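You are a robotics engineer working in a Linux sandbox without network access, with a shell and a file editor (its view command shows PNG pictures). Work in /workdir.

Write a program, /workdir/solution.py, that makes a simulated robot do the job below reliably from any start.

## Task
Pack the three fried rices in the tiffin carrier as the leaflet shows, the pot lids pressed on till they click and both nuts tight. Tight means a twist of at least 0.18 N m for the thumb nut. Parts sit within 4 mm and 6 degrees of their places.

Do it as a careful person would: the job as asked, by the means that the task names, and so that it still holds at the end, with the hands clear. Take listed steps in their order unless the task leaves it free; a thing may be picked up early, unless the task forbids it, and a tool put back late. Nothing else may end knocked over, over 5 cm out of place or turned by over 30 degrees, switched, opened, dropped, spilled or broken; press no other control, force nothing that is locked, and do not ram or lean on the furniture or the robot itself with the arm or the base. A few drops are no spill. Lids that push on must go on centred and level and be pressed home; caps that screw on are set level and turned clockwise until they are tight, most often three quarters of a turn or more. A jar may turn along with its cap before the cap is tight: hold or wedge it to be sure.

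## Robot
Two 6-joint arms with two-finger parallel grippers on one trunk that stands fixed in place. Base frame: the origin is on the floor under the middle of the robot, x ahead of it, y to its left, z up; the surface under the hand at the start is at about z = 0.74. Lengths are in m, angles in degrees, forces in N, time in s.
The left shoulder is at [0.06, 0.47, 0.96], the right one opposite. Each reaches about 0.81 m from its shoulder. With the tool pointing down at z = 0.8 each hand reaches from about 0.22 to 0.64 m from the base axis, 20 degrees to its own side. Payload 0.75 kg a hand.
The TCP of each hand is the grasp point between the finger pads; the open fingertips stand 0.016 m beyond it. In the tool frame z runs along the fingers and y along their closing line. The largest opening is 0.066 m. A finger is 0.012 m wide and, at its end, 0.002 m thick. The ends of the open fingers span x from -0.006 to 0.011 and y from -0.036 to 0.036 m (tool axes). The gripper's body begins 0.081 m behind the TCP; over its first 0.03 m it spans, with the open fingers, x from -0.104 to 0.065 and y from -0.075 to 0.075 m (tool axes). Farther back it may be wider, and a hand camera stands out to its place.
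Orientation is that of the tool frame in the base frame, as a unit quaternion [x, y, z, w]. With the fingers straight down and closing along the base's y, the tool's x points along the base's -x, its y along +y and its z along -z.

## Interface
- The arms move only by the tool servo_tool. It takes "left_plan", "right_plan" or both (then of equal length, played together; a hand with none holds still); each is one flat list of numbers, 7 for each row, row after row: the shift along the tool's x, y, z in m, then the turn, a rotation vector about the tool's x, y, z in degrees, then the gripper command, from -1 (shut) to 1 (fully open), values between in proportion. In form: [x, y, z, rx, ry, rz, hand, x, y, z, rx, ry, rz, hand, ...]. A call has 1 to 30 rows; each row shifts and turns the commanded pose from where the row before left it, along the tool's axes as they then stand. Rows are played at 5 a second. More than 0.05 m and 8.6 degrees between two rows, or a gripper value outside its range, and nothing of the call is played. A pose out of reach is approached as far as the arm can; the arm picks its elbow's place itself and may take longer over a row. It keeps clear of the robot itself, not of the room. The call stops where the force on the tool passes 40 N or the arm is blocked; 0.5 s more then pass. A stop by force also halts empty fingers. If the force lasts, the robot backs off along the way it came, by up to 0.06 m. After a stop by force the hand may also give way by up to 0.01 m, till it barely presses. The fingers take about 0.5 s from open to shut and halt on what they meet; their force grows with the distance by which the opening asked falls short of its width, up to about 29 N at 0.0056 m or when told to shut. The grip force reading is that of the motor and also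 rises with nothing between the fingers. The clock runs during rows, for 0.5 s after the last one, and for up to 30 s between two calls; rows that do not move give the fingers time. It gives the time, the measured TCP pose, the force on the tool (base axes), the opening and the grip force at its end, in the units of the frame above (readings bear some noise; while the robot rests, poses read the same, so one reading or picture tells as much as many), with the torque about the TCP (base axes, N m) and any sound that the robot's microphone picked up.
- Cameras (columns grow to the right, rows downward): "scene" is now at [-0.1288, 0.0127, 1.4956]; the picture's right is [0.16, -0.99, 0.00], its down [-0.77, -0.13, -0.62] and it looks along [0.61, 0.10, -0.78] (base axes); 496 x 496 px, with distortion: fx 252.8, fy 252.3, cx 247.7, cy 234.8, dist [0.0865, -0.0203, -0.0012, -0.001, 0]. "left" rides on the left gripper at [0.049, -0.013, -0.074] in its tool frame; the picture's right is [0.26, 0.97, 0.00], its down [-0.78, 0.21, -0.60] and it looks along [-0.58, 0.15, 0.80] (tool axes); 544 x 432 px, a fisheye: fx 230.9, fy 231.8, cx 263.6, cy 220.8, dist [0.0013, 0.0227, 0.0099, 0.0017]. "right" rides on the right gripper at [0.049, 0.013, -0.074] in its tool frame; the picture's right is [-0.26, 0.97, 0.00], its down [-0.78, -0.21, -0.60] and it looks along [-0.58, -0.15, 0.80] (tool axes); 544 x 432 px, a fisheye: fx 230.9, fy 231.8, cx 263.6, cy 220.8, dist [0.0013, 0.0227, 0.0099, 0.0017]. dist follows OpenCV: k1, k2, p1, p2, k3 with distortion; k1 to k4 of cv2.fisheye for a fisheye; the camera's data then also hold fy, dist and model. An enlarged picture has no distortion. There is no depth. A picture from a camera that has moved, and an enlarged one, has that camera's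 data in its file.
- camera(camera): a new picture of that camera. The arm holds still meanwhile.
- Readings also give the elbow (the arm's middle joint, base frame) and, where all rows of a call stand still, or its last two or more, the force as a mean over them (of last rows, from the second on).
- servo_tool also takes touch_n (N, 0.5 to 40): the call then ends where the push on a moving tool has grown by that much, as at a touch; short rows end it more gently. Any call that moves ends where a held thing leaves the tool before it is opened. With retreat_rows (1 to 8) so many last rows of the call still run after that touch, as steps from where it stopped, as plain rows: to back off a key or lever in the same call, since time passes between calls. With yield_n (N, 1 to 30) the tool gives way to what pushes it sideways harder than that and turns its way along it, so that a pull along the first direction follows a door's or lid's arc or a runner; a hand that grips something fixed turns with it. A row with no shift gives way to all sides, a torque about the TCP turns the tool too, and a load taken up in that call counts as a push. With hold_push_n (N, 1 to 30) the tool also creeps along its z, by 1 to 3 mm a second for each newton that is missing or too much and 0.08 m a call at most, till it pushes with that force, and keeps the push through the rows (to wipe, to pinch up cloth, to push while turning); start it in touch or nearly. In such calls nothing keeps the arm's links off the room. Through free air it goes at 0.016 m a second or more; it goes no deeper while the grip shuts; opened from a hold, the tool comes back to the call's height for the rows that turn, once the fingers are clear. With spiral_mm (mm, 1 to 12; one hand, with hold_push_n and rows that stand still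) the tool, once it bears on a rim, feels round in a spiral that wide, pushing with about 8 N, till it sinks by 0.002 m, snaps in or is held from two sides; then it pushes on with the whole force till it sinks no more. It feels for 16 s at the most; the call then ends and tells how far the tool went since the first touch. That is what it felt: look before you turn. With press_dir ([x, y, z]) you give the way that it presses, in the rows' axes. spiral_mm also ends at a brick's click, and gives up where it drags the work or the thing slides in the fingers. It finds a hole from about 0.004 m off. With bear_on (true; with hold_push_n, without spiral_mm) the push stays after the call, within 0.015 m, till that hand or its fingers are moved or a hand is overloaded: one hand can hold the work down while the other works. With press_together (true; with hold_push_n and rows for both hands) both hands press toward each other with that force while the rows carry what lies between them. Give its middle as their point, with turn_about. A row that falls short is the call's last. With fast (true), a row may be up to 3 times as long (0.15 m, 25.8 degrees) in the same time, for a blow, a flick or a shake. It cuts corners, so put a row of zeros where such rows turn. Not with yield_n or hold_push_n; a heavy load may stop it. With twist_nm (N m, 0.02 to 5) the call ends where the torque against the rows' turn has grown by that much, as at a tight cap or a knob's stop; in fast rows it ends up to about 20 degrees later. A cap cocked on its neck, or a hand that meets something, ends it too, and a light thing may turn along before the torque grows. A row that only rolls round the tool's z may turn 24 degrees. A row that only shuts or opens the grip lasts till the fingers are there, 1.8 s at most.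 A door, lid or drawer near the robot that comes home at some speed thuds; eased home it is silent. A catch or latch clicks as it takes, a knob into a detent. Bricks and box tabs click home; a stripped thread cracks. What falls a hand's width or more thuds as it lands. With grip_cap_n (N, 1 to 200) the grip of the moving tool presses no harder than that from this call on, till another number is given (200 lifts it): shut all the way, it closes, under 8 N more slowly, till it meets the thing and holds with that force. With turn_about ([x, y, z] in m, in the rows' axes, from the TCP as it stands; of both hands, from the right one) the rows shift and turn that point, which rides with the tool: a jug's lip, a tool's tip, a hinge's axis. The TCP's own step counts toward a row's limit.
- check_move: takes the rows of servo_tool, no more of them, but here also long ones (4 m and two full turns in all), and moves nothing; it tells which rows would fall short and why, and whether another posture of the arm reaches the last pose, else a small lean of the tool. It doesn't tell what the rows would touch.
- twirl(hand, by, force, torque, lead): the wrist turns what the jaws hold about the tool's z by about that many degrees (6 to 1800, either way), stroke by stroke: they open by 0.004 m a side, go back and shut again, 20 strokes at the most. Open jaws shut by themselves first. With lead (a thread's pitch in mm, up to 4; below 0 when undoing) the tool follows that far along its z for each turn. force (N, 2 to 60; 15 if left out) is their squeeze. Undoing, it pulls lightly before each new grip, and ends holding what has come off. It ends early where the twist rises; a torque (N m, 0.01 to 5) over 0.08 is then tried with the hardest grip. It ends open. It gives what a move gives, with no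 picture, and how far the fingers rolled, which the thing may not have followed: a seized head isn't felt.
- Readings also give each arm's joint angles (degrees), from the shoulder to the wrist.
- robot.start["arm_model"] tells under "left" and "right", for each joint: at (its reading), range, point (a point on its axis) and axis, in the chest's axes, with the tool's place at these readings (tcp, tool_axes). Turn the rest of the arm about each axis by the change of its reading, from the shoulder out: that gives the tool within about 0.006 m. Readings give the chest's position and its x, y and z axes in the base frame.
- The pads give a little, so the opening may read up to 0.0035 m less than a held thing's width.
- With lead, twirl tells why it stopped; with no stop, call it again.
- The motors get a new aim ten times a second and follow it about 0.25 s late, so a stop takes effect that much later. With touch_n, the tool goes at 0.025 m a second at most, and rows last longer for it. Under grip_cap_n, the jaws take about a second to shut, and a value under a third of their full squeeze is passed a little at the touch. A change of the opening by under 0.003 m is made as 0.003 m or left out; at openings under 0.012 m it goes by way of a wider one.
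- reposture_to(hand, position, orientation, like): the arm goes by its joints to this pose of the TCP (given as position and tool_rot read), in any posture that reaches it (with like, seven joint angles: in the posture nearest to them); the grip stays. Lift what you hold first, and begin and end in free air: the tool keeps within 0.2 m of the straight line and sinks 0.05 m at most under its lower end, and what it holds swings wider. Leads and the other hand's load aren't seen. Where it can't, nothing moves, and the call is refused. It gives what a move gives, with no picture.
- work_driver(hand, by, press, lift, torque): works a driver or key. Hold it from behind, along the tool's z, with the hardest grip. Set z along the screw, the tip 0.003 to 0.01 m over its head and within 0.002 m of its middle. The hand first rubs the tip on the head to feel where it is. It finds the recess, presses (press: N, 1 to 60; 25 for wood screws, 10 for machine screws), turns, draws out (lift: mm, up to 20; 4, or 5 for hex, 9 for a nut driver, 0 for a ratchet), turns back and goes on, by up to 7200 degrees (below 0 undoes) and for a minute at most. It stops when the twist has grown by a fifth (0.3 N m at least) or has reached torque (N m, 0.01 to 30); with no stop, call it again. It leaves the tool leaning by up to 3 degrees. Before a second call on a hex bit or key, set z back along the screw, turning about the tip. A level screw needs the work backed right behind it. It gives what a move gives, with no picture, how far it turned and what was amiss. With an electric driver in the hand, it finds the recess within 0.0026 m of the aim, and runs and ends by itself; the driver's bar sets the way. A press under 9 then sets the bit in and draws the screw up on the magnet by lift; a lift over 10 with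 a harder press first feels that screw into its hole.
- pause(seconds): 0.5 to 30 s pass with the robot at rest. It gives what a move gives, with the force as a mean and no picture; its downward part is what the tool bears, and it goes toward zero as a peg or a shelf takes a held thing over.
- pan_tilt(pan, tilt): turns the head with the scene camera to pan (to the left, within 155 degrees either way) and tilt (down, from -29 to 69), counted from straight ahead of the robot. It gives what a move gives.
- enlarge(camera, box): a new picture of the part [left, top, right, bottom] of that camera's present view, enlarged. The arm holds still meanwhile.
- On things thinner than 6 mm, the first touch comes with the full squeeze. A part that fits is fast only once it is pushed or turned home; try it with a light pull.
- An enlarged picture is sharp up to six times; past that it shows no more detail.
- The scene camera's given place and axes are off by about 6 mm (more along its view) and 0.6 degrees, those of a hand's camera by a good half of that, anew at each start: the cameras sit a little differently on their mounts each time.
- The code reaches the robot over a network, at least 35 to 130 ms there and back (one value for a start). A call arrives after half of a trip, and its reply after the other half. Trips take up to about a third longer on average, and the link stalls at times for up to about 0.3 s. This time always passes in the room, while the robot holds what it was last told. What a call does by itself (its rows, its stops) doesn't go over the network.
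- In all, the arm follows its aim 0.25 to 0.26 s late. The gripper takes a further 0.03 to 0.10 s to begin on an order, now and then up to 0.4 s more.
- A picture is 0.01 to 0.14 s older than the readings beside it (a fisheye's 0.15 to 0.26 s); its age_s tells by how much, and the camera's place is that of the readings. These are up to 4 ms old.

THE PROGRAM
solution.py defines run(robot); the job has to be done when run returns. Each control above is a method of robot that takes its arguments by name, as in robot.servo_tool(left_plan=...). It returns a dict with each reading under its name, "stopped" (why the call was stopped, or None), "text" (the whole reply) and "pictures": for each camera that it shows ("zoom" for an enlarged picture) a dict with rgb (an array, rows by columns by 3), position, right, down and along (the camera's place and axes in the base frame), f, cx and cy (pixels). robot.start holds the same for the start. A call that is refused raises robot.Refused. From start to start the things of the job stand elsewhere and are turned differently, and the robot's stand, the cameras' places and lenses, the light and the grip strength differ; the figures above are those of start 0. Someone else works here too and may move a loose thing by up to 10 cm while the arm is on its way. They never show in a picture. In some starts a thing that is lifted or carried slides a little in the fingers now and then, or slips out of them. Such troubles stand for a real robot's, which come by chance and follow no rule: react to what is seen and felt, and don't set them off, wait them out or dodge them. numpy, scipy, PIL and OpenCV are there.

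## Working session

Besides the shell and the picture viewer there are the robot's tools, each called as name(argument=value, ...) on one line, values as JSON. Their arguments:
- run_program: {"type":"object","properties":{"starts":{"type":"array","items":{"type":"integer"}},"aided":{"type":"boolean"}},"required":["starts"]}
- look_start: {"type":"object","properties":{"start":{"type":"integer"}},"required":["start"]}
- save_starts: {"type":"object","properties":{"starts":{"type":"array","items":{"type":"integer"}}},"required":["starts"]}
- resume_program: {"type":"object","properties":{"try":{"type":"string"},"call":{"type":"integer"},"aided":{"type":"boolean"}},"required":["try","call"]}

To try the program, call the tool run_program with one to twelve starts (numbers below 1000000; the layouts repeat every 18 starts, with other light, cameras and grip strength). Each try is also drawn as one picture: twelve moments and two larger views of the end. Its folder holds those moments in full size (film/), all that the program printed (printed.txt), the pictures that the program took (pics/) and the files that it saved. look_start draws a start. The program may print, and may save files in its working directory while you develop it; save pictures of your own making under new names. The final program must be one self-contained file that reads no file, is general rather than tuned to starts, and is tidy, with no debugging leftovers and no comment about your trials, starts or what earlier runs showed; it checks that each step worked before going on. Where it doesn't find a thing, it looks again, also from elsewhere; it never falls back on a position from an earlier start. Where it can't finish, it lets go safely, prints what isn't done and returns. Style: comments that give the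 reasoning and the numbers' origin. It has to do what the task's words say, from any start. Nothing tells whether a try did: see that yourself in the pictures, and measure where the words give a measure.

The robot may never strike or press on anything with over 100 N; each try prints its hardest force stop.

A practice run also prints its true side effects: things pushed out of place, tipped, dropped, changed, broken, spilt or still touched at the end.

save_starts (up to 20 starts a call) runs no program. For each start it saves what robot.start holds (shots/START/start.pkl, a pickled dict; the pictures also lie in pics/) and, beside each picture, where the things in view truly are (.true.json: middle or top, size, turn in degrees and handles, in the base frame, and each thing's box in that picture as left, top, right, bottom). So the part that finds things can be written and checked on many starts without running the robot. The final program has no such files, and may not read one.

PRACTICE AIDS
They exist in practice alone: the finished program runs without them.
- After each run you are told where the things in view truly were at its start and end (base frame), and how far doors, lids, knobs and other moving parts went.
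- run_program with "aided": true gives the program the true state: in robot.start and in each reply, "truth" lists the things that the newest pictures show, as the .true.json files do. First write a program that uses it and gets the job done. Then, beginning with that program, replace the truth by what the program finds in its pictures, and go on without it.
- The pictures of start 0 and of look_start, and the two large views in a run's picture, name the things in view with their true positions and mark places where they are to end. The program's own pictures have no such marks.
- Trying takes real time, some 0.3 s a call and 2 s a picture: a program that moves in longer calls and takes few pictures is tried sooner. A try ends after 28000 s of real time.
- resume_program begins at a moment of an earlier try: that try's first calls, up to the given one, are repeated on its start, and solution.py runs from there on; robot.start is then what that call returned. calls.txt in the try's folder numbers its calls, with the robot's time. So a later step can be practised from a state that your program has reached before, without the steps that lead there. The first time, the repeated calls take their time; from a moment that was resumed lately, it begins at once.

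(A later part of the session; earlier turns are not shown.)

```bash
cd /workdir; cat src/00_head.py src/10_geometry.py src/20_shapes.py
```

```text
from collections import namedtuple
from functools import lru_cache, partial
from itertools import product

import cv2
import numpy as np
from scipy.spatial import ConvexHull
from scipy.spatial.transform import Rotation

PIXEL_ORIGIN = 0.5
# ---------------------------------------------------------------- geometry
MM = 0.001
UP = np.array([0.0, 0.0, 1.0])
rad, deg, norm = np.radians, np.degrees, np.linalg.norm


def rot_x(a):
    c, s = np.cos(a), np.sin(a)
    return np.array([[1, 0, 0], [0, c, -s], [0, s, c]])


def rot_y(a):
    c, s = np.cos(a), np.sin(a)
    return np.array([[c, 0, s], [0, 1, 0], [-s, 0, c]])


def rot_z(a):
    c, s = np.cos(a), np.sin(a)
    return np.array([[c, -s, 0], [s, c, 0], [0, 0, 1]])


def rot(vector):
    """Rotation matrix of a rotation vector."""
    return cv2.Rodrigues(np.array(vector, float))[0]


def rotvec(R):
    return Rotation.from_matrix(R).as_rotvec()


def pose(p=(0, 0, 0), R=None):
    T = np.eye(4)
    T[:3, 3] = p
    if R is not None:
        T[:3, :3] = R
    return T


def inv(T):
    return pose(-T[:3, :3].T @ T[:3, 3], T[:3, :3].T)


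def apply(T, points):
    return np.asarray(points, float) @ T[:3, :3].T + T[:3, 3]


def shifted(T, shift):
    return pose(T[:3, 3] + shift, T[:3, :3])


def twisted(T, twist, centre=None):
    """T moved by a twist (shift, rotation vector about centre), in base axes."""
    centre = T[:3, 3] if centre is None else centre
    R = rot(twist[3:])
    return pose(centre + twist[:3] + R @ (T[:3, 3] - centre), R @ T[:3, :3])


def twist_to(A, B):
    """The twist about A's origin that takes pose A to pose B."""
    return np.r_[B[:3, 3] - A[:3, 3], rotvec(B[:3, :3] @ A[:3, :3].T)]


def unit(v):
    v = np.asarray(v, float)
    return v / np.maximum(norm(v, axis=-1, keepdims=True), 1e-12)


def cross(a, b):
    """np.cross without its overhead."""
    return np.stack([a[..., 1] * b[..., 2] - a[..., 2] * b[..., 1],
                     a[..., 2] * b[..., 0] - a[..., 0] * b[..., 2],
                     a[..., 0] * b[..., 1] - a[..., 1] * b[..., 0]], -1)


def align(a, b):
    """The smallest rotation that takes direction a to direction b."""
    axis = cross(a, b)
    return rot(unit(axis) * np.arctan2(norm(axis), a @ b))


def yaw_of(T):
    return np.arctan2(T[1, 0] - T[0, 1], T[0, 0] + T[1, 1])


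def tilt_of(T):
    return np.arccos(np.clip(T[2, 2], -1, 1))


def wrap(a, period=2 * np.pi):
    return (a + period / 2) % period - period / 2


def heading(a):
    return np.array([np.cos(a), np.sin(a), 0.0])


def raised(T, height):
    return shifted(T, UP * height)


def blend(A, B, step, turn=rad(6)):
    """Poses on the straight way from A to B, without A, at most step and turn apart."""
    twist = twist_to(A, B)
    n = int(max(norm(twist[:3]) / step, norm(twist[3:]) / turn)) + 1
    return [twisted(A, twist * k / n) for k in range(1, n + 1)]
# ---------------------------------------------------------------- shapes
class Shape:
    """A rigid thing as a few primitives in its own frame. They are given in mm and kept in m.

    It knows its edges (to find it in pictures), what it hides from a camera,
    and the distance to its solid (to keep the hands clear of it).
    """

    def __init__(self, step=1.0):
        self.step = step * MM
        self.points, self.tangents, self.cloud = np.zeros((3, 0, 3))
        self.cones, self.tubes, self.boxes, self.hulls = [], [], [], []

    def _edge(self, points, tangents):
        self.points = np.vstack([self.points, points * MM])
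        self.tangents = np.vstack([self.tangents, unit(tangents)])

    def _solid(self, points):
        self.cloud = np.vstack([self.cloud, np.array(points) * MM])
        self.low, self.high = self.cloud.min(0), self.cloud.max(0)
        self.middle, self.radius = (self.low + self.high) / 2, norm(self.high - self.low) / 2

    def line(self, *corners):
        for a, b in zip(np.array(corners, float), np.array(corners[1:], float)):
            n = max(2, int(norm(b - a) * MM / self.step))
            self._edge(a + np.outer((np.arange(n) + 0.5) / n, b - a), np.tile(b - a, (n, 1)))

    def circle(self, r, z, at=(0, 0), arc=(0, 2 * np.pi)):
        span = arc[1] - arc[0]
        n = max(int(r * MM * span / self.step), int(span * 5), 2)
        a = arc[0] + span * (np.arange(n) + 0.5) / n
        c, s = np.cos(a), np.sin(a)
        self._edge(np.c_[at[0] + r * c, at[1] + r * s, np.full(n, z)], np.c_[-s, c, 0 * a])

    def outline(self, circles, z):
        """A belt round circles (x, y, r), which are listed anticlockwise."""
        normals = []
        for (x0, y0, r0), (x1, y1, r1) in zip(circles, circles[1:] + circles[:1]):
            normals.append(np.arctan2(y1 - y0, x1 - x0) - np.arccos((r0 - r1) / np.hypot(x1 - x0, y1 - y0)))
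            self.line([x0, y0, z] + r0 * heading(normals[-1]), [x1, y1, z] + r1 * heading(normals[-1]))
        for (x, y, r), a, b in zip(circles, np.roll(normals, 1), normals):
            self.circle(r, z, (x, y), (a, a + (b - a) % (2 * np.pi)))

    def sides(self, r0, z0, r1, z1, at=(0, 0)):
        """The two outlines of an upright cone; they move with the viewpoint."""
        self.cones.append((r0 * MM, z0 * MM, r1 * MM, z1 * MM, np.array(at) * MM))

    def tube(self, r, z0, z1, at=(0, 0), bore=0.0):
        self.tubes.append((r * MM, z0 * MM, z1 * MM, np.array(at) * MM, bore * MM))
        turns = np.linspace(0, 2 * np.pi, 4 * int(r / 5 + 1), endpoint=False)
        levels = np.linspace(z0, z1, 2 + int((z1 - z0) / max(10, r)))
        self._solid([[*at, z] + r * heading(a) for a in turns for z in levels])

    def cylinder(self, r, z0, z1, at=(0, 0)):
        self.circle(r, z0, at)
        self.circle(r, z1, at)
        self.sides(r, z0, r, z1, at)
        self.tube(r, z0, z1, at)

    def box(self, xs, ys, zs):
        low, high = np.sort([xs, ys, zs]).T
        self.boxes.append((low * MM, high * MM))
        grid = np.array(list(product(*(np.linspace(a, b, min(2 + int((b - a) / 12), 14)) for a, b in zip(low, high)))))
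        self._solid(grid[((grid == low) | (grid == high)).sum(1) >= 2])

    def hull(self, corners):
        self.hulls.append(np.unique(ConvexHull(np.array(corners) * MM).equations.round(6), axis=0))
        self._solid(corners)

    def edges(self, eye):
        """Edge points and their tangents as seen from eye (own frame)."""
        P, D = [self.points], [self.tangents]
        for r0, z0, r1, z1, at in self.cones:
            v = eye[:2] - at
            r_eye = r0 + (r1 - r0) * (eye[2] - z0) / (z1 - z0)
            if norm(v) <= abs(r_eye) * 1.02:
                continue
            n = max(3, int(abs(z1 - z0) / self.step))
            for sign in (-1, 1):
                u = heading(np.arctan2(v[1], v[0]) + sign * np.arccos(r_eye / norm(v)))
                a, b = np.r_[at, z0] + r0 * u, np.r_[at, z1] + r1 * u
                P.append(a + np.outer((np.arange(n) + 0.5) / n, b - a))
                D.append(np.tile(unit(b - a), (n, 1)))
        return np.vstack(P), np.vstack(D)

    def hides(self, points, eye, slack):
        """Which sight lines from points to eye (own frame) pass through the solid,
        made smaller by slack so that a thing does not hide its own edges."""
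        d = eye - points
        d[np.abs(d) < 1e-9] = 1e-9
        hidden = np.zeros(len(points), bool)

        def slab(low, high, p, d):
            t0, t1 = (low - p) / d, (high - p) / d
            return np.maximum(np.minimum(t0, t1).max(1), 0), np.minimum(np.maximum(t0, t1).min(1), 1)

        t0, t1 = slab(self.low + min(slack, 0), self.high - min(slack, 0), points, d)
        near = np.flatnonzero(t0 < t1)
        if not len(near):
            return hidden
        p, d = points[near], d[near]
        hit = np.zeros(len(near), bool)
        for low, high in self.boxes:
            t0, t1 = slab(low + slack, high - slack, p, d)
            hit |= t0 < t1
        a = (d[:, :2] ** 2).sum(1)
        for r, z0, z1, at, bore in self.tubes:
            t0, t1 = slab(z0 + slack, z1 - slack, p[:, 2:], d[:, 2:])
            o = p[:, :2] - at
            closest = np.clip(-(o * d[:, :2]).sum(1) / a, t0, t1)
            r_at = [norm(o + t[:, None] * d[:, :2], axis=1) for t in (closest, t0, t1)]
            hit |= (t0 < t1) & (r_at[0] < r - slack) & (np.maximum(r_at[1], r_at[2]) > bore + slack)
        for planes in self.hulls:
            rate = d @ planes[:, :3].T
            t = -(p @ planes[:, :3].T + planes[:, 3] + slack) / np.where(rate == 0, 1e-12, rate)
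            hit |= np.where(rate < 0, t, 0).max(1).clip(0) < np.where(rate >= 0, t, 1).min(1).clip(max=1)
        hidden[near] = hit
        return hidden

    def distance(self, p):
        """Signed distance from points (own frame) to the solid."""
        best = np.full(len(p), np.inf)

        def outside(gaps):
            return norm(np.maximum(gaps, 0), axis=1) + np.minimum(gaps.max(1), 0)

        for low, high in self.boxes:
            best = np.minimum(best, outside(np.maximum(low - p, p - high)))
        for r, z0, z1, at, bore in self.tubes:
            rho = np.hypot(p[:, 0] - at[0], p[:, 1] - at[1])
            side = np.maximum(rho - r, bore - rho) if bore else rho - r
            best = np.minimum(best, outside(np.c_[side, np.maximum(z0 - p[:, 2], p[:, 2] - z1)]))
        for planes in self.hulls:
            best = np.minimum(best, (p @ planes[:, :3].T + planes[:, 3]).max(1))
        return best
```

```bash
cd /workdir; cat src/25_parts.py
```

```text
# ---------------------------------------------------------------- the parts
# All sizes are in mm, measured from close-up pictures. A part's origin is the middle of its underside.
ROD = 76        # the rods, and the holes for them, lie this far from the carrier's axis
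BOTH = (-1, 1)


def make_tier():
    s = Shape()
    s.circle(60, 49.5)
    s.circle(57.1, 49.5)
    s.circle(60, 4.3)
    s.sides(60, 4.3, 60, 48)
    s.tube(60, 4.3, 49.5, bore=57.1)
    s.tube(59, 4.3, 26)                                 # the rice
    s.tube(55.5, 0, 4.3)                                # the foot
    s.circle(21.4, 28)                                  # the well for the pot
    s.circle(19, 28)
    for k in BOTH:                                      # the lugs
        s.line([-12, k * 62, 43], [-12, k * 84, 43])
        s.line([12, k * 62, 43], [12, k * 84, 43])
        s.line([-8, k * 89, 43], [8, k * 89, 43])
        s.circle(5.5, 43, (0, k * ROD))
        s.box((-12, 12), (k * 59, k * 89), (40, 43))
    return s


def make_pot():
    s = Shape()
    s.cylinder(18, 1.5, 34)
    s.circle(16.5, 34)
    s.tube(16.5, 0, 1.5)
    return s


def make_cap():
    s = Shape()
    s.cylinder(20.6, 0, 9.6)
    return s


def make_lid():
    s = Shape()
    s.cylinder(60, 5.5, 8.8)
    s.tube(55.5, 0, 5.5)
    s.tube(35, 8.8, 11.5)
    s.cylinder(10.3, 13.6, 29.6)                        # the knob
    return s


def make_frame():
    s = Shape()
    s.circle(60.3, 7.1)
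    s.circle(56.4, 7.1)
    s.outline([(0, 0, 66.3), (0, -ROD, 15.2), (90.8, -41.5, 4), (90.8, 41.5, 4), (0, ROD, 15.2)], 3.7)
    s.tube(66, 0, 3.7)
    for k in BOTH:
        at = (0, k * ROD)
        s.tube(15, 0, 3.7, at)
        s.cylinder(5, 4, 171, at)
        s.sides(2.9, 172, 2.9, 186, at)                 # the threaded tip
        s.circle(1.9, 188, at)
        s.tube(2.9, 171, 187.5, at)
        s.line([82 + k * 9, -39, 70], [82 + k * 9, 39, 70])
        s.line([77, k * 43, 70], [87, k * 43, 70])
    s.line([73, -39, 4], [73, 39, 4])                   # the cutlery holder
    s.box((73, 91), (-43, 43), (0, 70))
    s.circle(4.2, 70, (82, 30))
    s.circle(4.2, 70, (82, 8))
    s.line([79.4, -32.6, 70], [84.6, -32.6, 70], [84.6, -19.4, 70], [79.4, -19.4, 70], [79.4, -32.6, 70])
    return s


def make_handle():
    s = Shape()
    s.outline([(0, -78, 11), (0, 78, 11)], 3.8)
    s.box((-11, 11), (-84, 84), (0, 3.8))
    for k in BOTH:
        s.circle(3.2, 3.8, (0, k * ROD))
        s.line([-7, k * 42.4, 4], [-7, k * 42.4, 41], [7, k * 42.4, 41], [7, k * 42.4, 4])
        s.box((-7, 7), (k * 40, k * 42.4), (3.8, 41))
    s.box((-7.5, 7.5), (-40, 40), (29.5, 44.5))         # the grip
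    return s


def make_nut():
    s = Shape(0.6)
    s.cylinder(13, 5.5, 14)
    s.circle(3.1, 14)
    s.cylinder(6.8, 0, 5.5)
    return s


def make_stick():
    s = Shape()
    s.sides(1.5, 0, 2.8, 30)
    s.sides(2.8, 30, 3.5, 180)
    s.circle(1.5, 0)
    s.circle(3.5, 168)                                  # the brass end
    s.circle(3.5, 180)
    s.tube(1.5, 0, 20)
    s.tube(2.4, 20, 90)
    s.tube(3, 90, 180)
    return s


def make_paddle():
    s = Shape()
    blade = np.array([[0, 17 * np.sin(a), 128 - 23 * np.cos(a)] for a in np.linspace(0.37, 2 * np.pi - 0.37, 20)])
    faces = [blade + [2 * k, 0, 0] for k in BOTH]
    for face, k in zip(faces, BOTH):
        s.line([2 * k, 6, 0], *face, [2 * k, -6, 0])
    s.box((-2, 2), (-6, 6), (0, 149))
    s.hull(np.vstack(faces))
    return s


def make_board():
    """The board with its cutlery rack. The origin is the middle of its top."""
    s = Shape(3)
    s.line([-170, -410, 0], [170, -410, 0], [170, 410, 0], [-170, 410, 0], [-170, -410, 0])
    s.line([-170, -410, -8], [-170, 410, -8])
    s.box((-170, 170), (-410, 410), (-9, 0))
    corners = [(118, -375), (152, -375), (152, -235), (118, -235), (118, -375)]
    for z in (0, 45):
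        s.line(*[[x, y, z] for x, y in corners])
    for x, y in corners[:4]:
        s.line([x, y, 0], [x, y, 45])
    s.box((118, 152), (-375, -235), (0, 45))
    return s


SHAPES = {"tier": make_tier(), "pot": make_pot(), "cap": make_cap(), "lid": make_lid(), "frame": make_frame(),
          "handle": make_handle(), "nut": make_nut(), "stick": make_stick(), "paddle": make_paddle(),
          "board": make_board()}

CUTLERY = ("stick", "paddle")

TIPS = np.array([3.5, 0, 16]) * MM      # the middle of the fingertips in the tool frame


@lru_cache(None)
def fingers(opening):
    """The fingers and their rail in the tool frame, at an opening in mm. They are
    wedges, whose inner faces part by 6 degrees each behind the tips."""
    s = Shape(0.5)
    for k in BOTH:
        def finger(*corners):
            return [[x, k * (opening / 2 + y), z] for x, y, z in corners]
        s.line(*finger((7.7, 0, 16), (-0.6, -0.1, 15.6)))
        s.line(*finger((-1.7, 0.06, 14), (-23.1, 6.08, -45)))
        s.line(*finger((8.7, 2.03, 16), (15.8, 18.05, -20)))
        s.line(*finger((1.6, 2.08, -4), (-13.3, 6.22, -45)))
        s.line(*finger((2.9, 2.15, -4), (8.3, 5.06, -32)))
        s.hull(finger((8, 0, 16), (-1, 0, 16), (8.7, 2, 16), (-1, 2, 16), (18, 5.6, -38), (19, 26, -38),
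                      (-26, 7.5, -56), (-20, 26, -56), (18, 7.5, -56)))
        s.hull(finger(*[(x, y, z) for x, z in ((18, -38), (27, -45), (27, -53), (20, -60), (20, -81), (-26, -81), (-26, -56))
                        for y in ((16 - z) * 0.105, 27)]))
    s.box((-30, 26), (-75, 75), (-95, -81))
    return s


def make_body():
    """The rest of the hand in the tool frame."""
    s = Shape()
    s.box((-30, 30), (-75, 75), (-95, -81))             # the rail
    s.box((-45, 30), (-32, 32), (-215, -95))            # motor and wrist
    s.box((-110, -45), (-22, 22), (-140, -88))          # a mount on the far side
    s.box((30, 66), (-26, 26), (-105, -72))             # the hand camera
    return s


BODY = make_body()


class Thing:
    """A shape at a pose in the base frame."""

    def __init__(self, kind, T, shape=None, colour=None):
        self.kind, self.T, self.colour = kind, T, colour
        self.shape = shape or SHAPES[kind]
        self.level = True       # known to stand flat, so that only its place and turn are in doubt

    def __repr__(self):
        return f"{self.colour} {self.kind}" if self.colour else self.kind

    @property
    def p(self):
        return self.T[:3, 3]

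    @property
    def middle(self):
        return apply(self.T, self.shape.middle)

    @property
    def cloud(self):
        return apply(self.T, self.shape.cloud)
```

```bash
cd /workdir; cat src/30_vision.py src/40_finding.py
```

```text
# ---------------------------------------------------------------- pictures
# Changes are taken relative to the brightness, so that an edge's strength does not
# depend on the light. Colour counts more than brightness, which shadows change too.
TONE = np.array([[0.33, 1.1, 0.45], [0.34, -1.1, 0.45], [0.33, 0, -0.9]], np.float32)
EDGE = 0.03     # relative change per pixel that counts as half an edge


class View:
    """A picture with its camera. T is the camera's pose: right, down, along, place."""

    def __init__(self, picture, T=None):
        self.rgb = np.asarray(picture["rgb"])
        self.height, self.width = self.rgb.shape[:2]
        self.f = np.array([picture["f"], picture.get("fy", picture["f"])])
        self.centre = np.array([picture["cx"], picture["cy"]]) - PIXEL_ORIGIN
        self.model, self.dist = picture.get("model"), picture.get("dist")
        axes = np.column_stack([picture[k] for k in ("right", "down", "along")])
        self.T = pose(picture["position"], Rotation.from_matrix(axes).as_matrix()) if T is None else T
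        self.smooth = cv2.GaussianBlur(self.rgb.astype(np.float32), (0, 0), 0.8) + 14
        self.screens = []       # things that block this view alone
        self._maps = {}

    def project(self, points):
        c = (points - self.T[:3, 3]) @ self.T[:3, :3]
        if self.model == "fisheye":
            rho = np.maximum(np.hypot(c[..., 0], c[..., 1]), 1e-9)
            a = np.arctan2(rho, c[..., 2])
            k, b = self.dist, np.minimum(a, 1.5) ** 2
            xy = c[..., :2] * (a * (1 + b * (k[0] + b * (k[1] + b * (k[2] + b * k[3])))) / rho)[..., None]
        else:
            xy = c[..., :2] / np.maximum(c[..., 2:], 1e-4)
            if self.dist is not None:
                k1, k2, p1, p2, _ = self.dist
                x, y = xy[..., 0], xy[..., 1]
                b = np.minimum(x * x + y * y, 3.0)
                g = 1 + b * (k1 + b * k2)
                xy = np.stack([x * g + 2 * p1 * x * y + p2 * (b + 2 * x * x),
                               y * g + 2 * p2 * x * y + p1 * (b + 2 * y * y)], -1)
        return xy * self.f + self.centre

    def rays(self, pixels):
        """Unit sight lines (base axes) through pixels."""
        xy = (np.asarray(pixels, float).reshape(-1, 2) - self.centre) / self.f
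        if self.model == "fisheye":
            r = np.maximum(norm(xy, axis=1), 1e-9)
            a, k = r.copy(), self.dist
            for _ in range(12):
                b = a * a
                a = 0.4 * a + 0.6 * r / (1 + b * (k[0] + b * (k[1] + b * (k[2] + b * k[3]))))
            c = np.c_[xy * (np.sin(a) / r)[:, None], np.cos(a)]
        else:
            if self.dist is not None:
                xy = cv2.undistortPoints(xy[:, None], np.eye(3), np.array(self.dist))[:, 0]
            c = unit(np.c_[xy, np.ones(len(xy))])
        return c @ self.T[:3, :3].T

    def on_level(self, pixels, z):
        """Where the sight lines through pixels meet the level z."""
        d = self.rays(pixels)
        return self.T[:3, 3] + d * ((z - self.T[2, 3]) / np.minimum(d[:, 2], -1e-3))[:, None]

    def shows(self, uv, margin=3):
        ok = ((uv >= margin) & (uv <= np.array([self.width, self.height]) - 1 - margin)).all(-1)
        if self.model == "fisheye":     # the lens draws a circle of 272 px radius
            ok &= norm(uv - self.centre, axis=-1) < 266 - margin
        return ok

    def edge_maps(self, reach):
        """Edge strength (0..1) for 8 directions of the normal, spread by reach pixels."""
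        if not self._maps:
            tone = cv2.transform(cv2.log(self.smooth), TONE.T)
            gx, gy = (cv2.Sobel(tone, -1, *d, scale=1 / 8) for d in ((1, 0), (0, 1)))
            xx, yy, xy = (cv2.GaussianBlur(cv2.transform(a * b, np.ones((1, 3))), (0, 0), 1.0)
                          for a, b in ((gx, gx), (gy, gy), (gx, gy)))
            scale = 1 / (xx + yy + EDGE ** 2)
            along, across = (xx - yy) * scale, 2 * xy * scale
            self._maps[0] = [np.maximum(along * np.float32(np.cos(a)) + across * np.float32(np.sin(a)), 0) ** 2
                             for a in np.arange(8) * np.pi / 4]
        if reach not in self._maps:
            disc = cv2.getStructuringElement(cv2.MORPH_RECT, (2 * (reach // 2) + 1,) * 2)
            self._maps[reach] = np.array([cv2.blur(cv2.dilate(m, disc), (reach | 1,) * 2) for m in self._maps[0]])
        return self._maps[reach]


def edge_way(normals):
    """Which of the edge maps belongs to each normal."""
    return np.rint(np.arctan2(normals[:, 1], normals[:, 0]) * 8 / np.pi).astype(int) % 8


def sample(image, uv):
    """Bilinear samples of an image at pixel places of shape (n, m, 2)."""
    return cv2.remap(image, uv.astype(np.float32), None, cv2.INTER_LINEAR, borderMode=cv2.BORDER_REPLICATE)


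class Freedom:
    """Things and views that may move together about centre, with covariance cov
    (shift in m, turn in rad, base axes)."""

    def __init__(self, members, centre, cov):
        self.members, self.centre = list(members), np.array(centre, float)
        values, vectors = np.linalg.eigh(np.diag(np.square(cov)) if np.ndim(cov) == 1 else cov)
        keep = values > 1e-14
        self.root = vectors[:, keep] * np.sqrt(values[keep])
        self.cov = self.root @ self.root.T


def spread(shift, turn):
    """Standard deviations for a Freedom from mm and degrees (one value or three)."""
    return np.r_[np.broadcast_to(shift, 3) * 1e-3, rad(np.broadcast_to(turn, 3))]


class Fit:
    """Moves things and cameras till the things' edges lie on the pictures' edges.

    The unknowns x are the Freedoms' twists in units of their standard deviations.
    """

    def __init__(self, views, things, freedoms, blockers=(), gap=4.0):
        self.views, self.things, self.freedoms, self.gap = views, list(things), freedoms, gap
        self.blockers = [b for b in blockers if b not in self.things]
        self.start = {m: m.T for f in freedoms for m in f.members}
        self.cuts = np.cumsum([0] + [f.root.shape[1] for f in freedoms])
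        self.x = np.zeros(self.cuts[-1])
        self.support, self.seen, self.score, self.near = {}, {}, 0.0, 0.0

    def move_to(self, x):
        self.x = x
        for member, T in self.start.items():
            for i, f in reversed(list(enumerate(self.freedoms))):
                if member in f.members:
                    T = twisted(T, f.root @ x[self.cuts[i]:self.cuts[i + 1]], f.centre)
            member.T = T

    def share(self, things):
        """The support of some things taken together."""
        return sum(self.support[t] * self.seen[t] for t in things) / max(sum(self.seen[t] for t in things), 1)

    def pick(self, gap, margin=3):
        """Choose edge points that each view can see, about gap pixels apart."""
        self.picked = []
        for view in self.views:
            eye, parts = view.T[:3, 3], []
            for k, thing in enumerate(self.things):
                if not any((thing in f.members) != (view in f.members) for f in self.freedoms) and self.freedoms:
                    continue
                P, D = thing.shape.edges(apply(inv(thing.T), eye))
                W = apply(thing.T, P)
                uv = view.project(W)
                run = norm(view.project(W + D @ thing.T[:3, :3].T * thing.shape.step) - uv, axis=1)
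                ok = view.shows(uv, margin)
                total = np.cumsum(np.minimum(run / gap, 1) * ok)
                keep = np.flatnonzero(np.diff(np.floor(total), prepend=0) > 0)
                parts.append((np.full(len(keep), k), P[keep], D[keep], W[keep]))
            if not parts:
                continue
            owner, P, D, W = (np.concatenate(a) for a in zip(*parts))
            free = np.ones(len(W), bool)
            for thing in self.things + self.blockers + view.screens:
                back = inv(thing.T)
                slack = 0.0003 if thing in self.things else -0.001
                free &= ~thing.shape.hides(apply(back, W), apply(back, eye), slack)
            if free.any():
                self.picked.append((view, owner[free], P[free], D[free]))

    def linearise(self):
        """For each view: pixels, normals, and how the pixels move with x."""
        poses = np.array([t.T for t in self.things])
        for view, owner, P, D in self.picked:
            R = poses[owner, :3, :3]
            W = np.einsum("nij,nj->ni", R, P) + poses[owner, :3, 3]
            uv = view.project(W)
            G = np.stack([(view.project(W + e) - uv) / 1e-5 for e in np.eye(3) * 1e-5], -1)
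            along = unit(np.einsum("nij,nj->ni", G, np.einsum("nij,nj->ni", R, D)))
            J = np.zeros((len(W), 2, len(self.x)))
            for i, f in enumerate(self.freedoms):
                sign = np.array([t in f.members for t in self.things], float)[owner] - (view in f.members)
                if sign.any():
                    full = np.concatenate([G, cross((W - f.centre)[:, None], G)], -1)
                    J[:, :, self.cuts[i]:self.cuts[i + 1]] = full @ f.root * sign[:, None, None]
            yield view, owner, uv, np.c_[-along[:, 1], along[:, 0]], J

    def search(self, tries=1500, points=350):
        """Coarse stage: random poses drawn from the prior, scored on spread edge
        maps, then drawn again closer and closer round the best ones."""
        self.pick(self.gap, margin=-20)
        data = list(self.linearise())
        if not data:
            return self
        rng = np.random.default_rng(0)
        skip = max(1, sum(len(d[2]) for d in data) // points)
        data = [(v, uv[::skip], edge_way(n[::skip]), J[::skip]) for v, _, uv, n, J in data]
        J = np.concatenate([d[3] for d in data]).reshape(-1, len(self.x))
        power, modes = np.linalg.eigh(J.T @ J * 2 / len(J))
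        pixels = np.sqrt(np.maximum(power, 1e-9))     # mean pixel travel per sigma of each mode
        count = len(J) / 2
        best, radius = np.zeros((1, len(self.x))), pixels.max()
        while True:
            reach = int(np.clip(radius / 2.5, 1, 9)) | 1
            steps = rng.standard_normal((tries, len(self.x))) * np.minimum(radius / pixels, 1.2) @ modes.T
            X = best[np.arange(tries) % len(best)] + steps
            X[:len(best)] = best
            score = -0.004 * ((X + self.x) ** 2).sum(1)
            for view, uv, way, J in data:
                at = (X.astype(np.float32) @ J.reshape(-1, len(self.x)).T.astype(np.float32)
                      + (uv.ravel() + 0.5).astype(np.float32)).astype(np.int32)
                u, v = at[:, 0::2].clip(0, view.width - 1), at[:, 1::2].clip(0, view.height - 1)
                score += view.edge_maps(reach).ravel()[(way * view.height + v) * view.width + u].sum(1) / count
            best = X[np.argsort(-score)[:max(4, int(min(radius, 10) * 4))]]
            if radius < 1.0:
                break
            radius *= 0.5
            tries = max(400, tries * 2 // 3)
        self.move_to(self.x + best[0])
        return self

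    def refine(self, widths=(3.0, 1.5, 0.8)):
        """Fine stage: pull each point onto an edge along its normal, by weights
        that narrow from round to round (widths in pixels)."""
        information = np.eye(len(self.x))
        for turn, width in enumerate(widths):
            if turn in (0, len(widths) - 1):
                self.pick(self.gap)
            data = list(self.linearise())
            if not data:
                self.support = {t: 0.0 for t in self.things}
                self.seen = {t: 0 for t in self.things}
                return self
            found = [edge_peaks(view, uv, n, int(2.5 * width) + 3) for view, _, uv, n, _ in data]
            place, strength = (np.concatenate(a) for a in zip(*found))
            A = np.concatenate([np.einsum("ni,nij->nj", n, J) for _, _, _, n, J in data])
            owner = np.concatenate([d[1] for d in data])
            # Neighbouring points err alike, so a thing's points count as 40 at most.
            share = np.minimum(1, 40 / np.bincount(owner).clip(1))[owner] ** 0.75
            dx = np.zeros(len(self.x))
            for w in (width, width * 0.8, width * 0.6, width * 0.6):
                w = max(w, 0.6)
                like = strength * np.exp(-0.5 * ((place - (A @ dx)[:, None]) / w) ** 2)
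                total = like.sum(1)
                weight = total / (total + 0.15) * share / 0.5 ** 2
                target = (like * place).sum(1) / (total + 1e-9)
                information = np.eye(len(self.x)) + A.T @ (A * weight[:, None])
                dx = np.linalg.solve(information, A.T @ (weight * target) - self.x)
            self.move_to(self.x + dx)
        miss = place - (A @ dx)[:, None]
        self.hit = (strength * np.exp(-0.5 * miss ** 2)).max(1)
        self.near = (strength * np.exp(-0.5 * (miss / 2.5) ** 2)).max(1).mean()
        self.normals = np.concatenate([d[3] for d in data])
        self.seen = {t: int((owner == k).sum()) for k, t in enumerate(self.things)}
        self.support = {t: self.hit[owner == k].sum() / max(self.seen[t], 1) for k, t in enumerate(self.things)}
        self.score = self.hit.mean()
        self.cov = np.linalg.inv(information)
        for i, f in enumerate(self.freedoms):
            part = slice(self.cuts[i], self.cuts[i + 1])
            f.cov = f.root @ self.cov[part, part] @ f.root.T
        return self


def edge_peaks(view, uv, normals, reach):
    """The three strongest edges within reach pixels along each normal:
    their offsets and strengths (0..1)."""
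    steps = np.arange(-reach - 2, reach + 3)
    line = uv[:, None] + normals[:, None] * steps[:, None]
    side = 1.5 * np.c_[normals[:, 1], -normals[:, 0]][:, None]
    left, middle, right = (sample(view.smooth, line + s * side) for s in (-1, 0, 1))
    profile = (left + middle + right) / 3
    level = profile[:, :-4] + profile[:, 4:]
    rise = profile[:, 2:] - profile[:, :-2]
    a, b, c, skew = (np.sqrt((((d / level) @ TONE) ** 2).sum(2)) for d in
                     (rise[:, :-2], rise[:, 1:-1], rise[:, 2:], (right - left)[:, 2:-2]))
    # skew is large where an edge crosses at an angle.
    strength = ((b > a) & (b >= c)) * b * b / (b * b + 1.3 * skew ** 2 + EDGE ** 2)
    place = steps[2:-2] + 0.5 * (a - c) / np.minimum(a - 2 * b + c, -1e-9)
    top = np.argsort(-strength, 1)[:, :3]
    return np.take_along_axis(place, top, 1).clip(-reach, reach), np.take_along_axis(strength, top, 1)
# ---------------------------------------------------------------- finding things in a picture
BOARD_TOP = 0.749                   # the task's 0.74 and the board's 9 mm. The cameras are fitted to this level.
BOARD_HALF = np.array([170, 410]) * MM
SURE = 0.42                         # share of its edges that a thing must show. A wrong guess gets up to 0.35.
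# Colours as log(red / green) and log(green / blue), less those of the board. Each runs between
# two ends, as the light changes; brass goes pale where it shines.
TINTS = {"red": [(0.27, -0.1), (0.6, 0.03)], "yellow": [(0.02, 0.5), (0.06, 0.95)], "green": [(-0.48, 0.08), (-0.3, 0.35)],
         "cap": [(-0.25, -0.32), (-0.17, -0.2)], "lid": [(-0.23, -0.25), (-0.15, -0.12)], "nut": [(-0.3, 0.02), (0.03, 0.75)]}
PAINT = {"tier": (60, 25), "pot": (18, 17), "cap": (12, 5), "lid": (40, 7), "nut": (8, 10)}   # a ring (r, z) that shows it
# The tilts (degrees) of a thing that hangs over the board's edge and bears on the table, 9 mm lower.
OVERHANG = {"nut": (16, 50), "cap": (23,), "pot": (20,), "tier": (9,)}


def all_round(values, normals):
    """The mean of values over an outline's points, but poorer where one direction has no
    share in it. A straight edge thus does not pass for a small round thing seen edge-on."""
    weights = (normals @ np.transpose([heading(a)[:2] for a in rad([0, 45, 90, 135])])) ** 4 + 0.02
    return (values.mean(-1) + (values @ weights / weights.sum(0)).min(-1)) / 2


def in_sight(eye, points, things):
    """Which points no thing hides from eye."""
    free = np.ones(len(points), bool)
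    for thing in things:
        back = inv(thing.T)
        free[free] = ~thing.shape.hides(apply(back, points[free]), apply(back, eye), -2 * MM)
    return free


def tint(view, points):
    logs = np.log(sample(view.smooth, view.project(points)[None])[0])
    return np.median(logs[:, :2] - logs[:, 1:], 0)


class Finder:
    """Looks for things all over the board and the table round it, in one view."""

    def __init__(self, view, board_pose):
        self.view, self.board_pose = view, board_pose
        wood = apply(board_pose, [[x, y, 0] for x, y in product(*np.linspace(-0.9, 0.9, 25) * BOARD_HALF[:, None])])
        wood = wood[view.shows(view.project(wood))]
        self.wood = tint(view, wood) if len(wood) else np.zeros(2)

    def likeness(self, thing):
        """How well the thing's colour fits, from 0.4 to 1."""
        if thing.kind not in PAINT:
            return 1.0
        r, z = PAINT[thing.kind]
        ring = np.array([r * heading(a) + z * UP for a in np.linspace(0, 2 * np.pi, 40)]) * MM
        shown = ~thing.shape.hides(ring, apply(inv(thing.T), self.view.T[:3, 3]), 0.3 * MM)
        seen = tint(self.view, apply(thing.T, ring[shown] if shown.any() else ring)) - self.wood
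        off = norm(np.linspace(*TINTS[thing.colour or thing.kind], 9) - seen, axis=1).min()
        return np.clip(1.3 - 3 * off, 0.4, 1)

    def sweep(self, thing, R, z, places):
        """Edge scores of a thing turned by R, with its origin at level z and its middle over each
        of places (board axes). Its outline is worked out once for each patch of 0.12 m."""
        view, scores = self.view, np.zeros(len(places))
        origins = apply(self.board_pose, np.c_[places - (R @ thing.shape.middle)[:2], np.full(len(places), z)])
        patches = np.floor(places / 0.12) @ [1, 100] + np.where(view.shows(view.project(origins)), 0, np.nan)
        for patch in np.unique(patches[np.isfinite(patches)]):
            here = origins[patches == patch]
            thing.T = pose(here.mean(0), self.board_pose[:3, :3] @ R)
            fit, pixel = Fit([view], [thing], []), norm(thing.p - view.T[:3, 3]) / view.f[0]
            fit.pick(max(3, thing.shape.radius / pixel / 5), margin=-200)
            for (_, _, P, _), (_, _, _, normals, _) in zip(fit.picked, fit.linearise()):
                uv = view.project(apply(thing.T, P) + (here - thing.p)[:, None]).round().astype(int)
                maps = view.edge_maps(int(np.clip(min(thing.shape.radius / 4.5, 6 * MM) / pixel, 3, 9)) | 1)
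                found = maps[edge_way(normals), uv[..., 1].clip(0, view.height - 1), uv[..., 0].clip(0, view.width - 1)]
                scores[patches == patch] = all_round(found * view.shows(uv), normals)
        return scores, origins

    def rests(self, thing, others):
        """The ways in which a thing can rest: its turn, its origin's level, and at which places."""
        kind, step = thing.kind, np.clip(thing.shape.radius / 5, 3 * MM, 5 * MM)
        places = np.array(list(product(*(np.arange(-h, h, step) for h in BOARD_HALF + 0.11))))
        places = places[in_sight(self.view.T[:3, 3], apply(self.board_pose, np.c_[places, np.full(len(places), 8 * MM)]), others)]
        beyond, size, table = (np.abs(places) - BOARD_HALF).max(1), thing.shape.high[0], -9 * MM

        def rest(R, floor, allowed):
            return R, floor - (thing.shape.cloud @ R[2]).min(), places[allowed]

        upright = [rot_z(a) for a in rad(np.arange(0, {"frame": 360, "handle": 180}.get(kind, 1), 12))]
        lying = [rot_z(a) @ rot_y(np.pi / 2) for a in rad(np.arange(0, 360, 30 if kind == "nut" else 6))]
        for R in upright * (kind not in CUTLERY) + lying * (kind in CUTLERY + ("nut",)):
            yield rest(R, 0, beyond < 5 * MM)
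            yield rest(R, table, beyond > 0.5 * size)
        for axis, sign, tilt in product((0, 1), BOTH, OVERHANG.get(kind, ())):
            over = sign * places[:, axis] - BOARD_HALF[axis]
            yield rest(rot(cross(UP, sign * np.eye(3)[axis]) * rad(tilt)), table, (over > -6 * MM) & (over < size) & (beyond < size))

    def settle(self, thing, others, shift, turn):
        """Fit a thing from where it is thought to be. Returns how sure that is, from 0 to 1."""
        for share in (1, 0.3):
            floor, tilt = thing.cloud[:, 2].min(), 0 if thing.level else 3
            freedom = Freedom([thing], thing.middle, share * spread((shift, shift, 0), (tilt, tilt, turn)))
            fit = Fit([self.view], [thing], [freedom], others, gap=3).search(600).refine()
            thing.T = raised(thing.T, floor - thing.cloud[:, 2].min())
        twin = any(t.kind in ("cap", "nut", "stick") and norm(t.middle - thing.middle) < 18 * MM for t in others)
        return 0 if twin or fit.seen[thing] < 12 else all_round(fit.hit, fit.normals) * self.likeness(thing)

    def find(self, thing, others, rests):
        """Put the thing where it fits best among the others. Returns how sure that is."""
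        guesses = []
        for R, z, places in rests:
            scores, origins = self.sweep(thing, R, z, places)
            for _ in range(min(6, len(scores))):
                k = scores.argmax()
                thing.T = pose(origins[k], self.board_pose[:3, :3] @ R)
                guesses.append((scores[k] * self.likeness(thing), thing.T, 3 if len(places) > 1 else 0.5))
                scores = np.where(norm(origins - origins[k], axis=1) < 0.015, -1, scores)
        results = [(0, thing.T)]
        for _, T, shift in sorted(guesses, key=lambda g: -g[0])[:10]:
            thing.T, thing.level = T, tilt_of(T) < rad(1)
            results.append((self.settle(thing, others, shift, 8) - 0.02 * (not thing.level), thing.T))
        sure, thing.T = max(results, key=lambda r: r[0])
        thing.level = tilt_of(thing.T) < rad(1)
        if thing.kind == "tier" and sure > 0:       # so far only its round body has counted
            body, turns = thing.T, []
            for yaw in rad(np.arange(0, 180, 5)):
                thing.T = body @ pose(R=rot_z(yaw))
                turns.append((Fit([self.view], [thing], [], others, gap=2).refine((1.5,)).near, thing.T))
            thing.T = max(turns, key=lambda t: t[0])[1]
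            sure = self.settle(thing, others, 1.5, 3)
        return sure


def find_board(view):
    """The board's pose. The camera's height and tilt are corrected on its outline."""
    board, finder = Thing("board", pose()), Finder(view, pose([0.45, 0.05, BOARD_TOP]))
    places, guesses = np.array(list(product(np.arange(-0.15, 0.15, 0.005), repeat=2))), []
    for R in [rot_z(a) for a in rad(np.arange(-12, 12.1, 1))]:
        scores, origins = finder.sweep(board, R, 0, places)
        guesses.append((scores.max(), pose(origins[scores.argmax()], R)))
    board.T = max(guesses, key=lambda g: g[0])[1]
    freedoms = [Freedom([board], board.p, spread((8, 8, 0), (0, 0, 1))), Freedom([view], view.T[:3, 3], spread(5, 0.4))]
    return board if Fit([view], [board], freedoms).search().refine().score > SURE else None
```

```bash
cd /workdir; cat src/50_arm.py
```

```text
# ---------------------------------------------------------------- the arms
# Lengths and ranges follow robot.start["arm_model"]. The ranges are cut back so that
# neither the elbow nor the wrist comes near its straight position.
UPPER_ARM, FOREARM, HAND = np.array([0.06, 0, 0.3]), 0.3, 0.1997
RANGE = rad([[-170, -95, 33, -160, 18, -165], [170, 62, 168, 160, 118, 165]])
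FRICTION = rad([0.13, 1.05, 0.35, 0.07, 0.18, 0.07])    # how far a moving joint trails its aim
STIFFNESS = np.array([43, 265, 227, 78, 37, 10.0])      # N m per rad, as on arms of this type
# How far the true hand may lie from its readings (standard deviations):
PASSING = spread(1.5, 0.35)     # the part that is new once the arm has moved
ERRORS = np.r_[rad([1.5, 1.5, 2, 3, 2, 2.5]),           # joint offsets
               rad([0.2, 0.3, 0.5, 1.0, 1.0, 0.1]),     # sag per N m of gravity
               rad(np.full(12, 0.3)),                   # once a turn, as from an eccentric gear
               spread((9, 9, 6), 0.4),                  # the shoulder's seat, with the map's own error
               spread(1.5, 0.3),                        # the hand's seat
               PASSING]


class Trouble(Exception):
    """A step went otherwise than planned, so the scene has to be looked at anew."""

    def __init__(self, text, unseen=None):
        super().__init__(text)
        self.unseen = unseen    # the thing that was not where it was thought to be


class Arm:
    """One arm. q holds its joint readings, T the best estimate of the true tool pose.

    A Kalman filter learns the difference from the hand camera's pictures.
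    """

    def __init__(self, robot, name):
        self.robot, self.name = robot, name
        self.shoulder = np.array([0.06, 0.47 if name == "left" else -0.47, 0.96])
        self.errors, self.cov = np.zeros(len(ERRORS)), np.diag(ERRORS ** 2)
        self.friction, self.calibrated = FRICTION.copy(), False
        self.opening = 66.0                 # as asked, in mm
        self.held = None                    # the thing in the hand
        self.grip = self.anchor = None      # its pose in the tool frame: as last seen, and as taken
        self.snaps = 0                      # how many snaps were heard during this arm's moves
        self.read(robot.start)
        self.aim, self.q_seen = self.fk(self.q), self.q

    def links(self, q):
        """The tool's pose, and a point on each joint's axis with that axis."""
        upper = rot_z(q[0]) @ rot_y(q[1])
        fore = upper @ rot_y(q[2])
        rolled = fore @ rot_z(q[3])
        R = rolled @ rot_y(q[4]) @ rot_z(q[5])
        elbow = self.shoulder + upper @ UPPER_ARM
        wrist = elbow + fore[:, 2] * FOREARM
        return (pose(wrist + R[:, 2] * HAND, R), np.array([self.shoulder, self.shoulder, elbow, wrist, wrist, wrist]),
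                np.array([UP, upper[:, 1], upper[:, 1], fore[:, 2], rolled[:, 1], R[:, 2]]))

    def fk(self, q):
        return self.links(q)[0]

    def jacobian(self, q):
        T, points, axes = self.links(q)
        return np.vstack([cross(axes, T[:3, 3] - points).T, axes.T])

    def ik(self, T):
        """Joint angles with the elbow up. Out of reach, the elbow comes out straight."""
        w = T[:3, 3] - T[:3, 2] * HAND - self.shoulder
        upper, d = norm(UPPER_ARM), norm(w)
        azimuth, drop = np.arctan2(w[1], w[0]), np.arctan2(np.hypot(w[0], w[1]), w[2])
        a, b = (np.arccos(min(1, (u * u + d * d - v * v) / (2 * u * d))) for u, v in ((upper, FOREARM), (FOREARM, upper)))
        shoulder = drop - a - np.arctan2(UPPER_ARM[0], UPPER_ARM[2])
        M = (rot_z(azimuth) @ rot_y(drop + b)).T @ T[:3, :3]
        return np.array([azimuth, shoulder, drop + b - shoulder, np.arctan2(M[1, 2], M[0, 2]),
                         np.arctan2(np.hypot(M[0, 2], M[1, 2]), M[2, 2]), np.arctan2(M[2, 1], -M[2, 0])])

    def strain(self, T, slack=0):
        """How awkward a pose is for the arm: 0 is easy, inf is out of range by over slack degrees."""
        q = self.ik(T)
        room = np.minimum(q - RANGE[0], RANGE[1] - q)
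        return np.inf if room.min() < -rad(slack) else (np.maximum(1 - room / rad(25), 0) ** 2).sum() + 0.1 * q[5] ** 2

    # ---- from readings to true poses
    def effects(self, q):
        """How the errors act: on the joints, and as a further twist of the tool."""
        T, points, axes = self.links(q)
        p, R = T[:3, 3], T[:3, :3]
        # Guessed masses (kg) of upper arm, forearm, hand and load; the filter scales them.
        masses = [(0.8, 1, 0.4 * points[1] + 0.6 * points[2]), (0.75, 2, 0.55 * points[2] + 0.45 * points[3]),
                  (0.9, 5, 0.6 * points[3] + 0.4 * p), (0.25 * (self.held is not None and self.held.kind == "tier"), 5, p)]
        gravity = sum(9.8 * m * (np.arange(6) <= last) * cross(at - points, axes)[:, 2] for m, last, at in masses)
        on_joints = np.hstack([np.diag(v) for v in (np.ones(6), gravity, np.sin(q), np.cos(q))])
        at_shoulder = np.eye(6)
        at_shoulder[:3, 3:] = cross(np.eye(3), p - self.shoulder).T
        return on_joints, np.hstack([at_shoulder, np.kron(np.eye(2), R), np.eye(6)])

    def true_pose(self, q):
        on_joints, on_tool = self.effects(q)
        return twisted(self.fk(q + on_joints @ self.errors[:24]), on_tool @ self.errors[24:])

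    def reading_for(self, T):
        q = self.ik(T @ inv(self.T) @ self.fk(self.q))
        for _ in range(3):
            q = self.ik(self.fk(q) @ inv(self.true_pose(q)) @ T)
        return q

    def doubt(self):
        """Covariance of the tool's pose now. Call it once before each learn()."""
        keep = np.ones(len(ERRORS))
        keep[-6:] = 0.95 * np.exp(-norm(self.q - self.q_seen) / rad(60))
        self.errors = self.errors * keep
        self.cov = self.cov * np.outer(keep, keep) + np.diag((1 - keep ** 2) * ERRORS ** 2)
        self.q_seen = self.q
        self.place(self.q)
        on_joints, on_tool = self.effects(self.q)
        self.H = np.hstack([self.jacobian(self.q + on_joints @ self.errors[:24]) @ on_joints, on_tool])
        return self.H @ self.cov @ self.H.T

    def learn(self, T, cov):
        """Take in a fit that began from doubt() and ended at pose T with covariance cov."""
        before = self.H @ self.cov @ self.H.T
        gain = self.cov @ self.H.T @ np.linalg.inv(before)
        for _ in range(2):
            self.errors = self.errors + gain @ twist_to(self.true_pose(self.q), T)
        self.cov = self.cov - gain @ (before - cov) @ gain.T
        self.place(self.q)

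    def forget(self, share):
        """Drop a share of what was learnt, in case a wrong fit has crept in."""
        self.errors = (1 - share) * self.errors
        self.cov = (1 - share) * self.cov + share * np.diag(ERRORS ** 2)
        self.place(self.q)

    def place(self, q):
        self.q, self.T = q, self.true_pose(q)
        if self.held:
            self.held.T = self.T @ self.grip

    def read(self, reply):
        self.reply, self.width = reply, reply[self.name + "_width"] / MM
        self.snaps += any(sound in str(reply.get("heard")) for sound in ("snap", "click"))
        self.place(self.ik(pose(reply[self.name + "_position"], Rotation.from_quat(reply[self.name + "_tool_rot"]).as_matrix())))

    # ---- moving
    def send(self, aims, **options):
        """Play a list of joint aims. Returns why the robot stopped early, or None."""
        rows, ends = [], []
        for q in aims:
            for T in blend(ends[-1] if ends else self.aim, self.fk(q), 0.049, rad(8.4)):
                step = inv(ends[-1] if ends else self.aim) @ T
                rows.append([*step[:3, 3], *deg(rotvec(step[:3, :3])), self.opening / 33 - 1])
                ends.append(T)
        for k in range(0, len(rows), 30):
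            self.read(self.robot.servo_tool(**{self.name + "_plan": np.ravel(rows[k:k + 30]).tolist()}, **options))
            self.aim = ends[k:k + 30][-1]
            if self.reply["stopped"] or "out of reach" in self.reply["text"]:
                self.aim = self.fk(self.q)
                return self.reply["stopped"] or "out of reach"
        return None

    def follow(self, path, free=True, force=(0, 0, 0), **options):
        """Take the true tool along a list of poses, pushing with force (N) on the way.

        Each joint's aim runs ahead by what its friction eats, and returns to the
        middle at the end. After a move through free air the remaining miss corrects
        both that lead and the remembered aim.
        """
        qs = np.array([self.q] + [self.reading_for(T) for T in path])
        way, aims = np.zeros(6), []
        for before, q in zip(qs, qs[1:]):
            way = np.where(np.abs(q - before) > rad(0.02), np.sign(q - before), way)
            lead = way * self.friction + self.jacobian(q)[:3].T @ force / STIFFNESS
            aims += [q + lead] if aims else [before + lead, q + lead]
        stopped = self.send(aims + aims[-1:] + [qs[-1]], **options)
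        if stopped and free:
            raise Trouble(f"the {self.name} arm: {stopped}")
        if free:
            miss = self.q - qs[-1]
            chance = np.clip(miss, -rad(0.35), rad(0.35))       # so much may be mere stick and slip
            self.aim = self.fk(self.q - 0.65 * chance)
            self.friction = np.clip(self.friction - 0.4 * way * chance * FRICTION / FRICTION.max(), 0.6 * FRICTION, 1.4 * FRICTION)
        return stopped

    def line(self, T, step=0.012, **options):
        return self.follow(blend(self.T, T, step), **options)

    def miss(self, T, points=(TIPS,)):
        """The largest miss of some points (tool frame); that in height counts less."""
        return norm((apply(self.T, points) - apply(T, points)) * [1, 1, 0.3], axis=1).max()

    def settle(self, T, tolerance=0.9 * MM, points=(TIPS,), step=0.012):
        """Go straight to T and correct by the readings till it is met."""
        for _ in range(4):
            if self.miss(T, points) < tolerance:
                break
            self.line(T, step)
            tolerance *= 1.15

    def roll(self, angle, opening, step=22.5, **options):
        """Set the fingers, then turn the last joint alone, so that the hand stays where it is.
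        A positive angle (degrees) is clockwise from above. Returns why it stopped early, or None."""
        n, hand, self.opening = int(np.ceil(abs(angle) / step)), [opening / 33 - 1], opening
        rows = ([0] * 6 + hand) * 2 + ([0] * 5 + [angle / n] + hand) * n
        self.read(self.robot.servo_tool(**{self.name + "_plan": rows}, **options))
        self.aim = self.fk(self.q) if self.reply["stopped"] else self.aim @ pose(R=rot_z(rad(angle)))
        return self.reply["stopped"]

    @property
    def twist(self):
        """The torque (N m) with which the work resists a clockwise turn."""
        return self.reply[self.name + "_wrist_torque"][2]

    def set_fingers(self, opening):
        """Open or shut (mm) where the hand is."""
        self.opening = opening
        self.send([self.ik(self.aim)] * 2)
```

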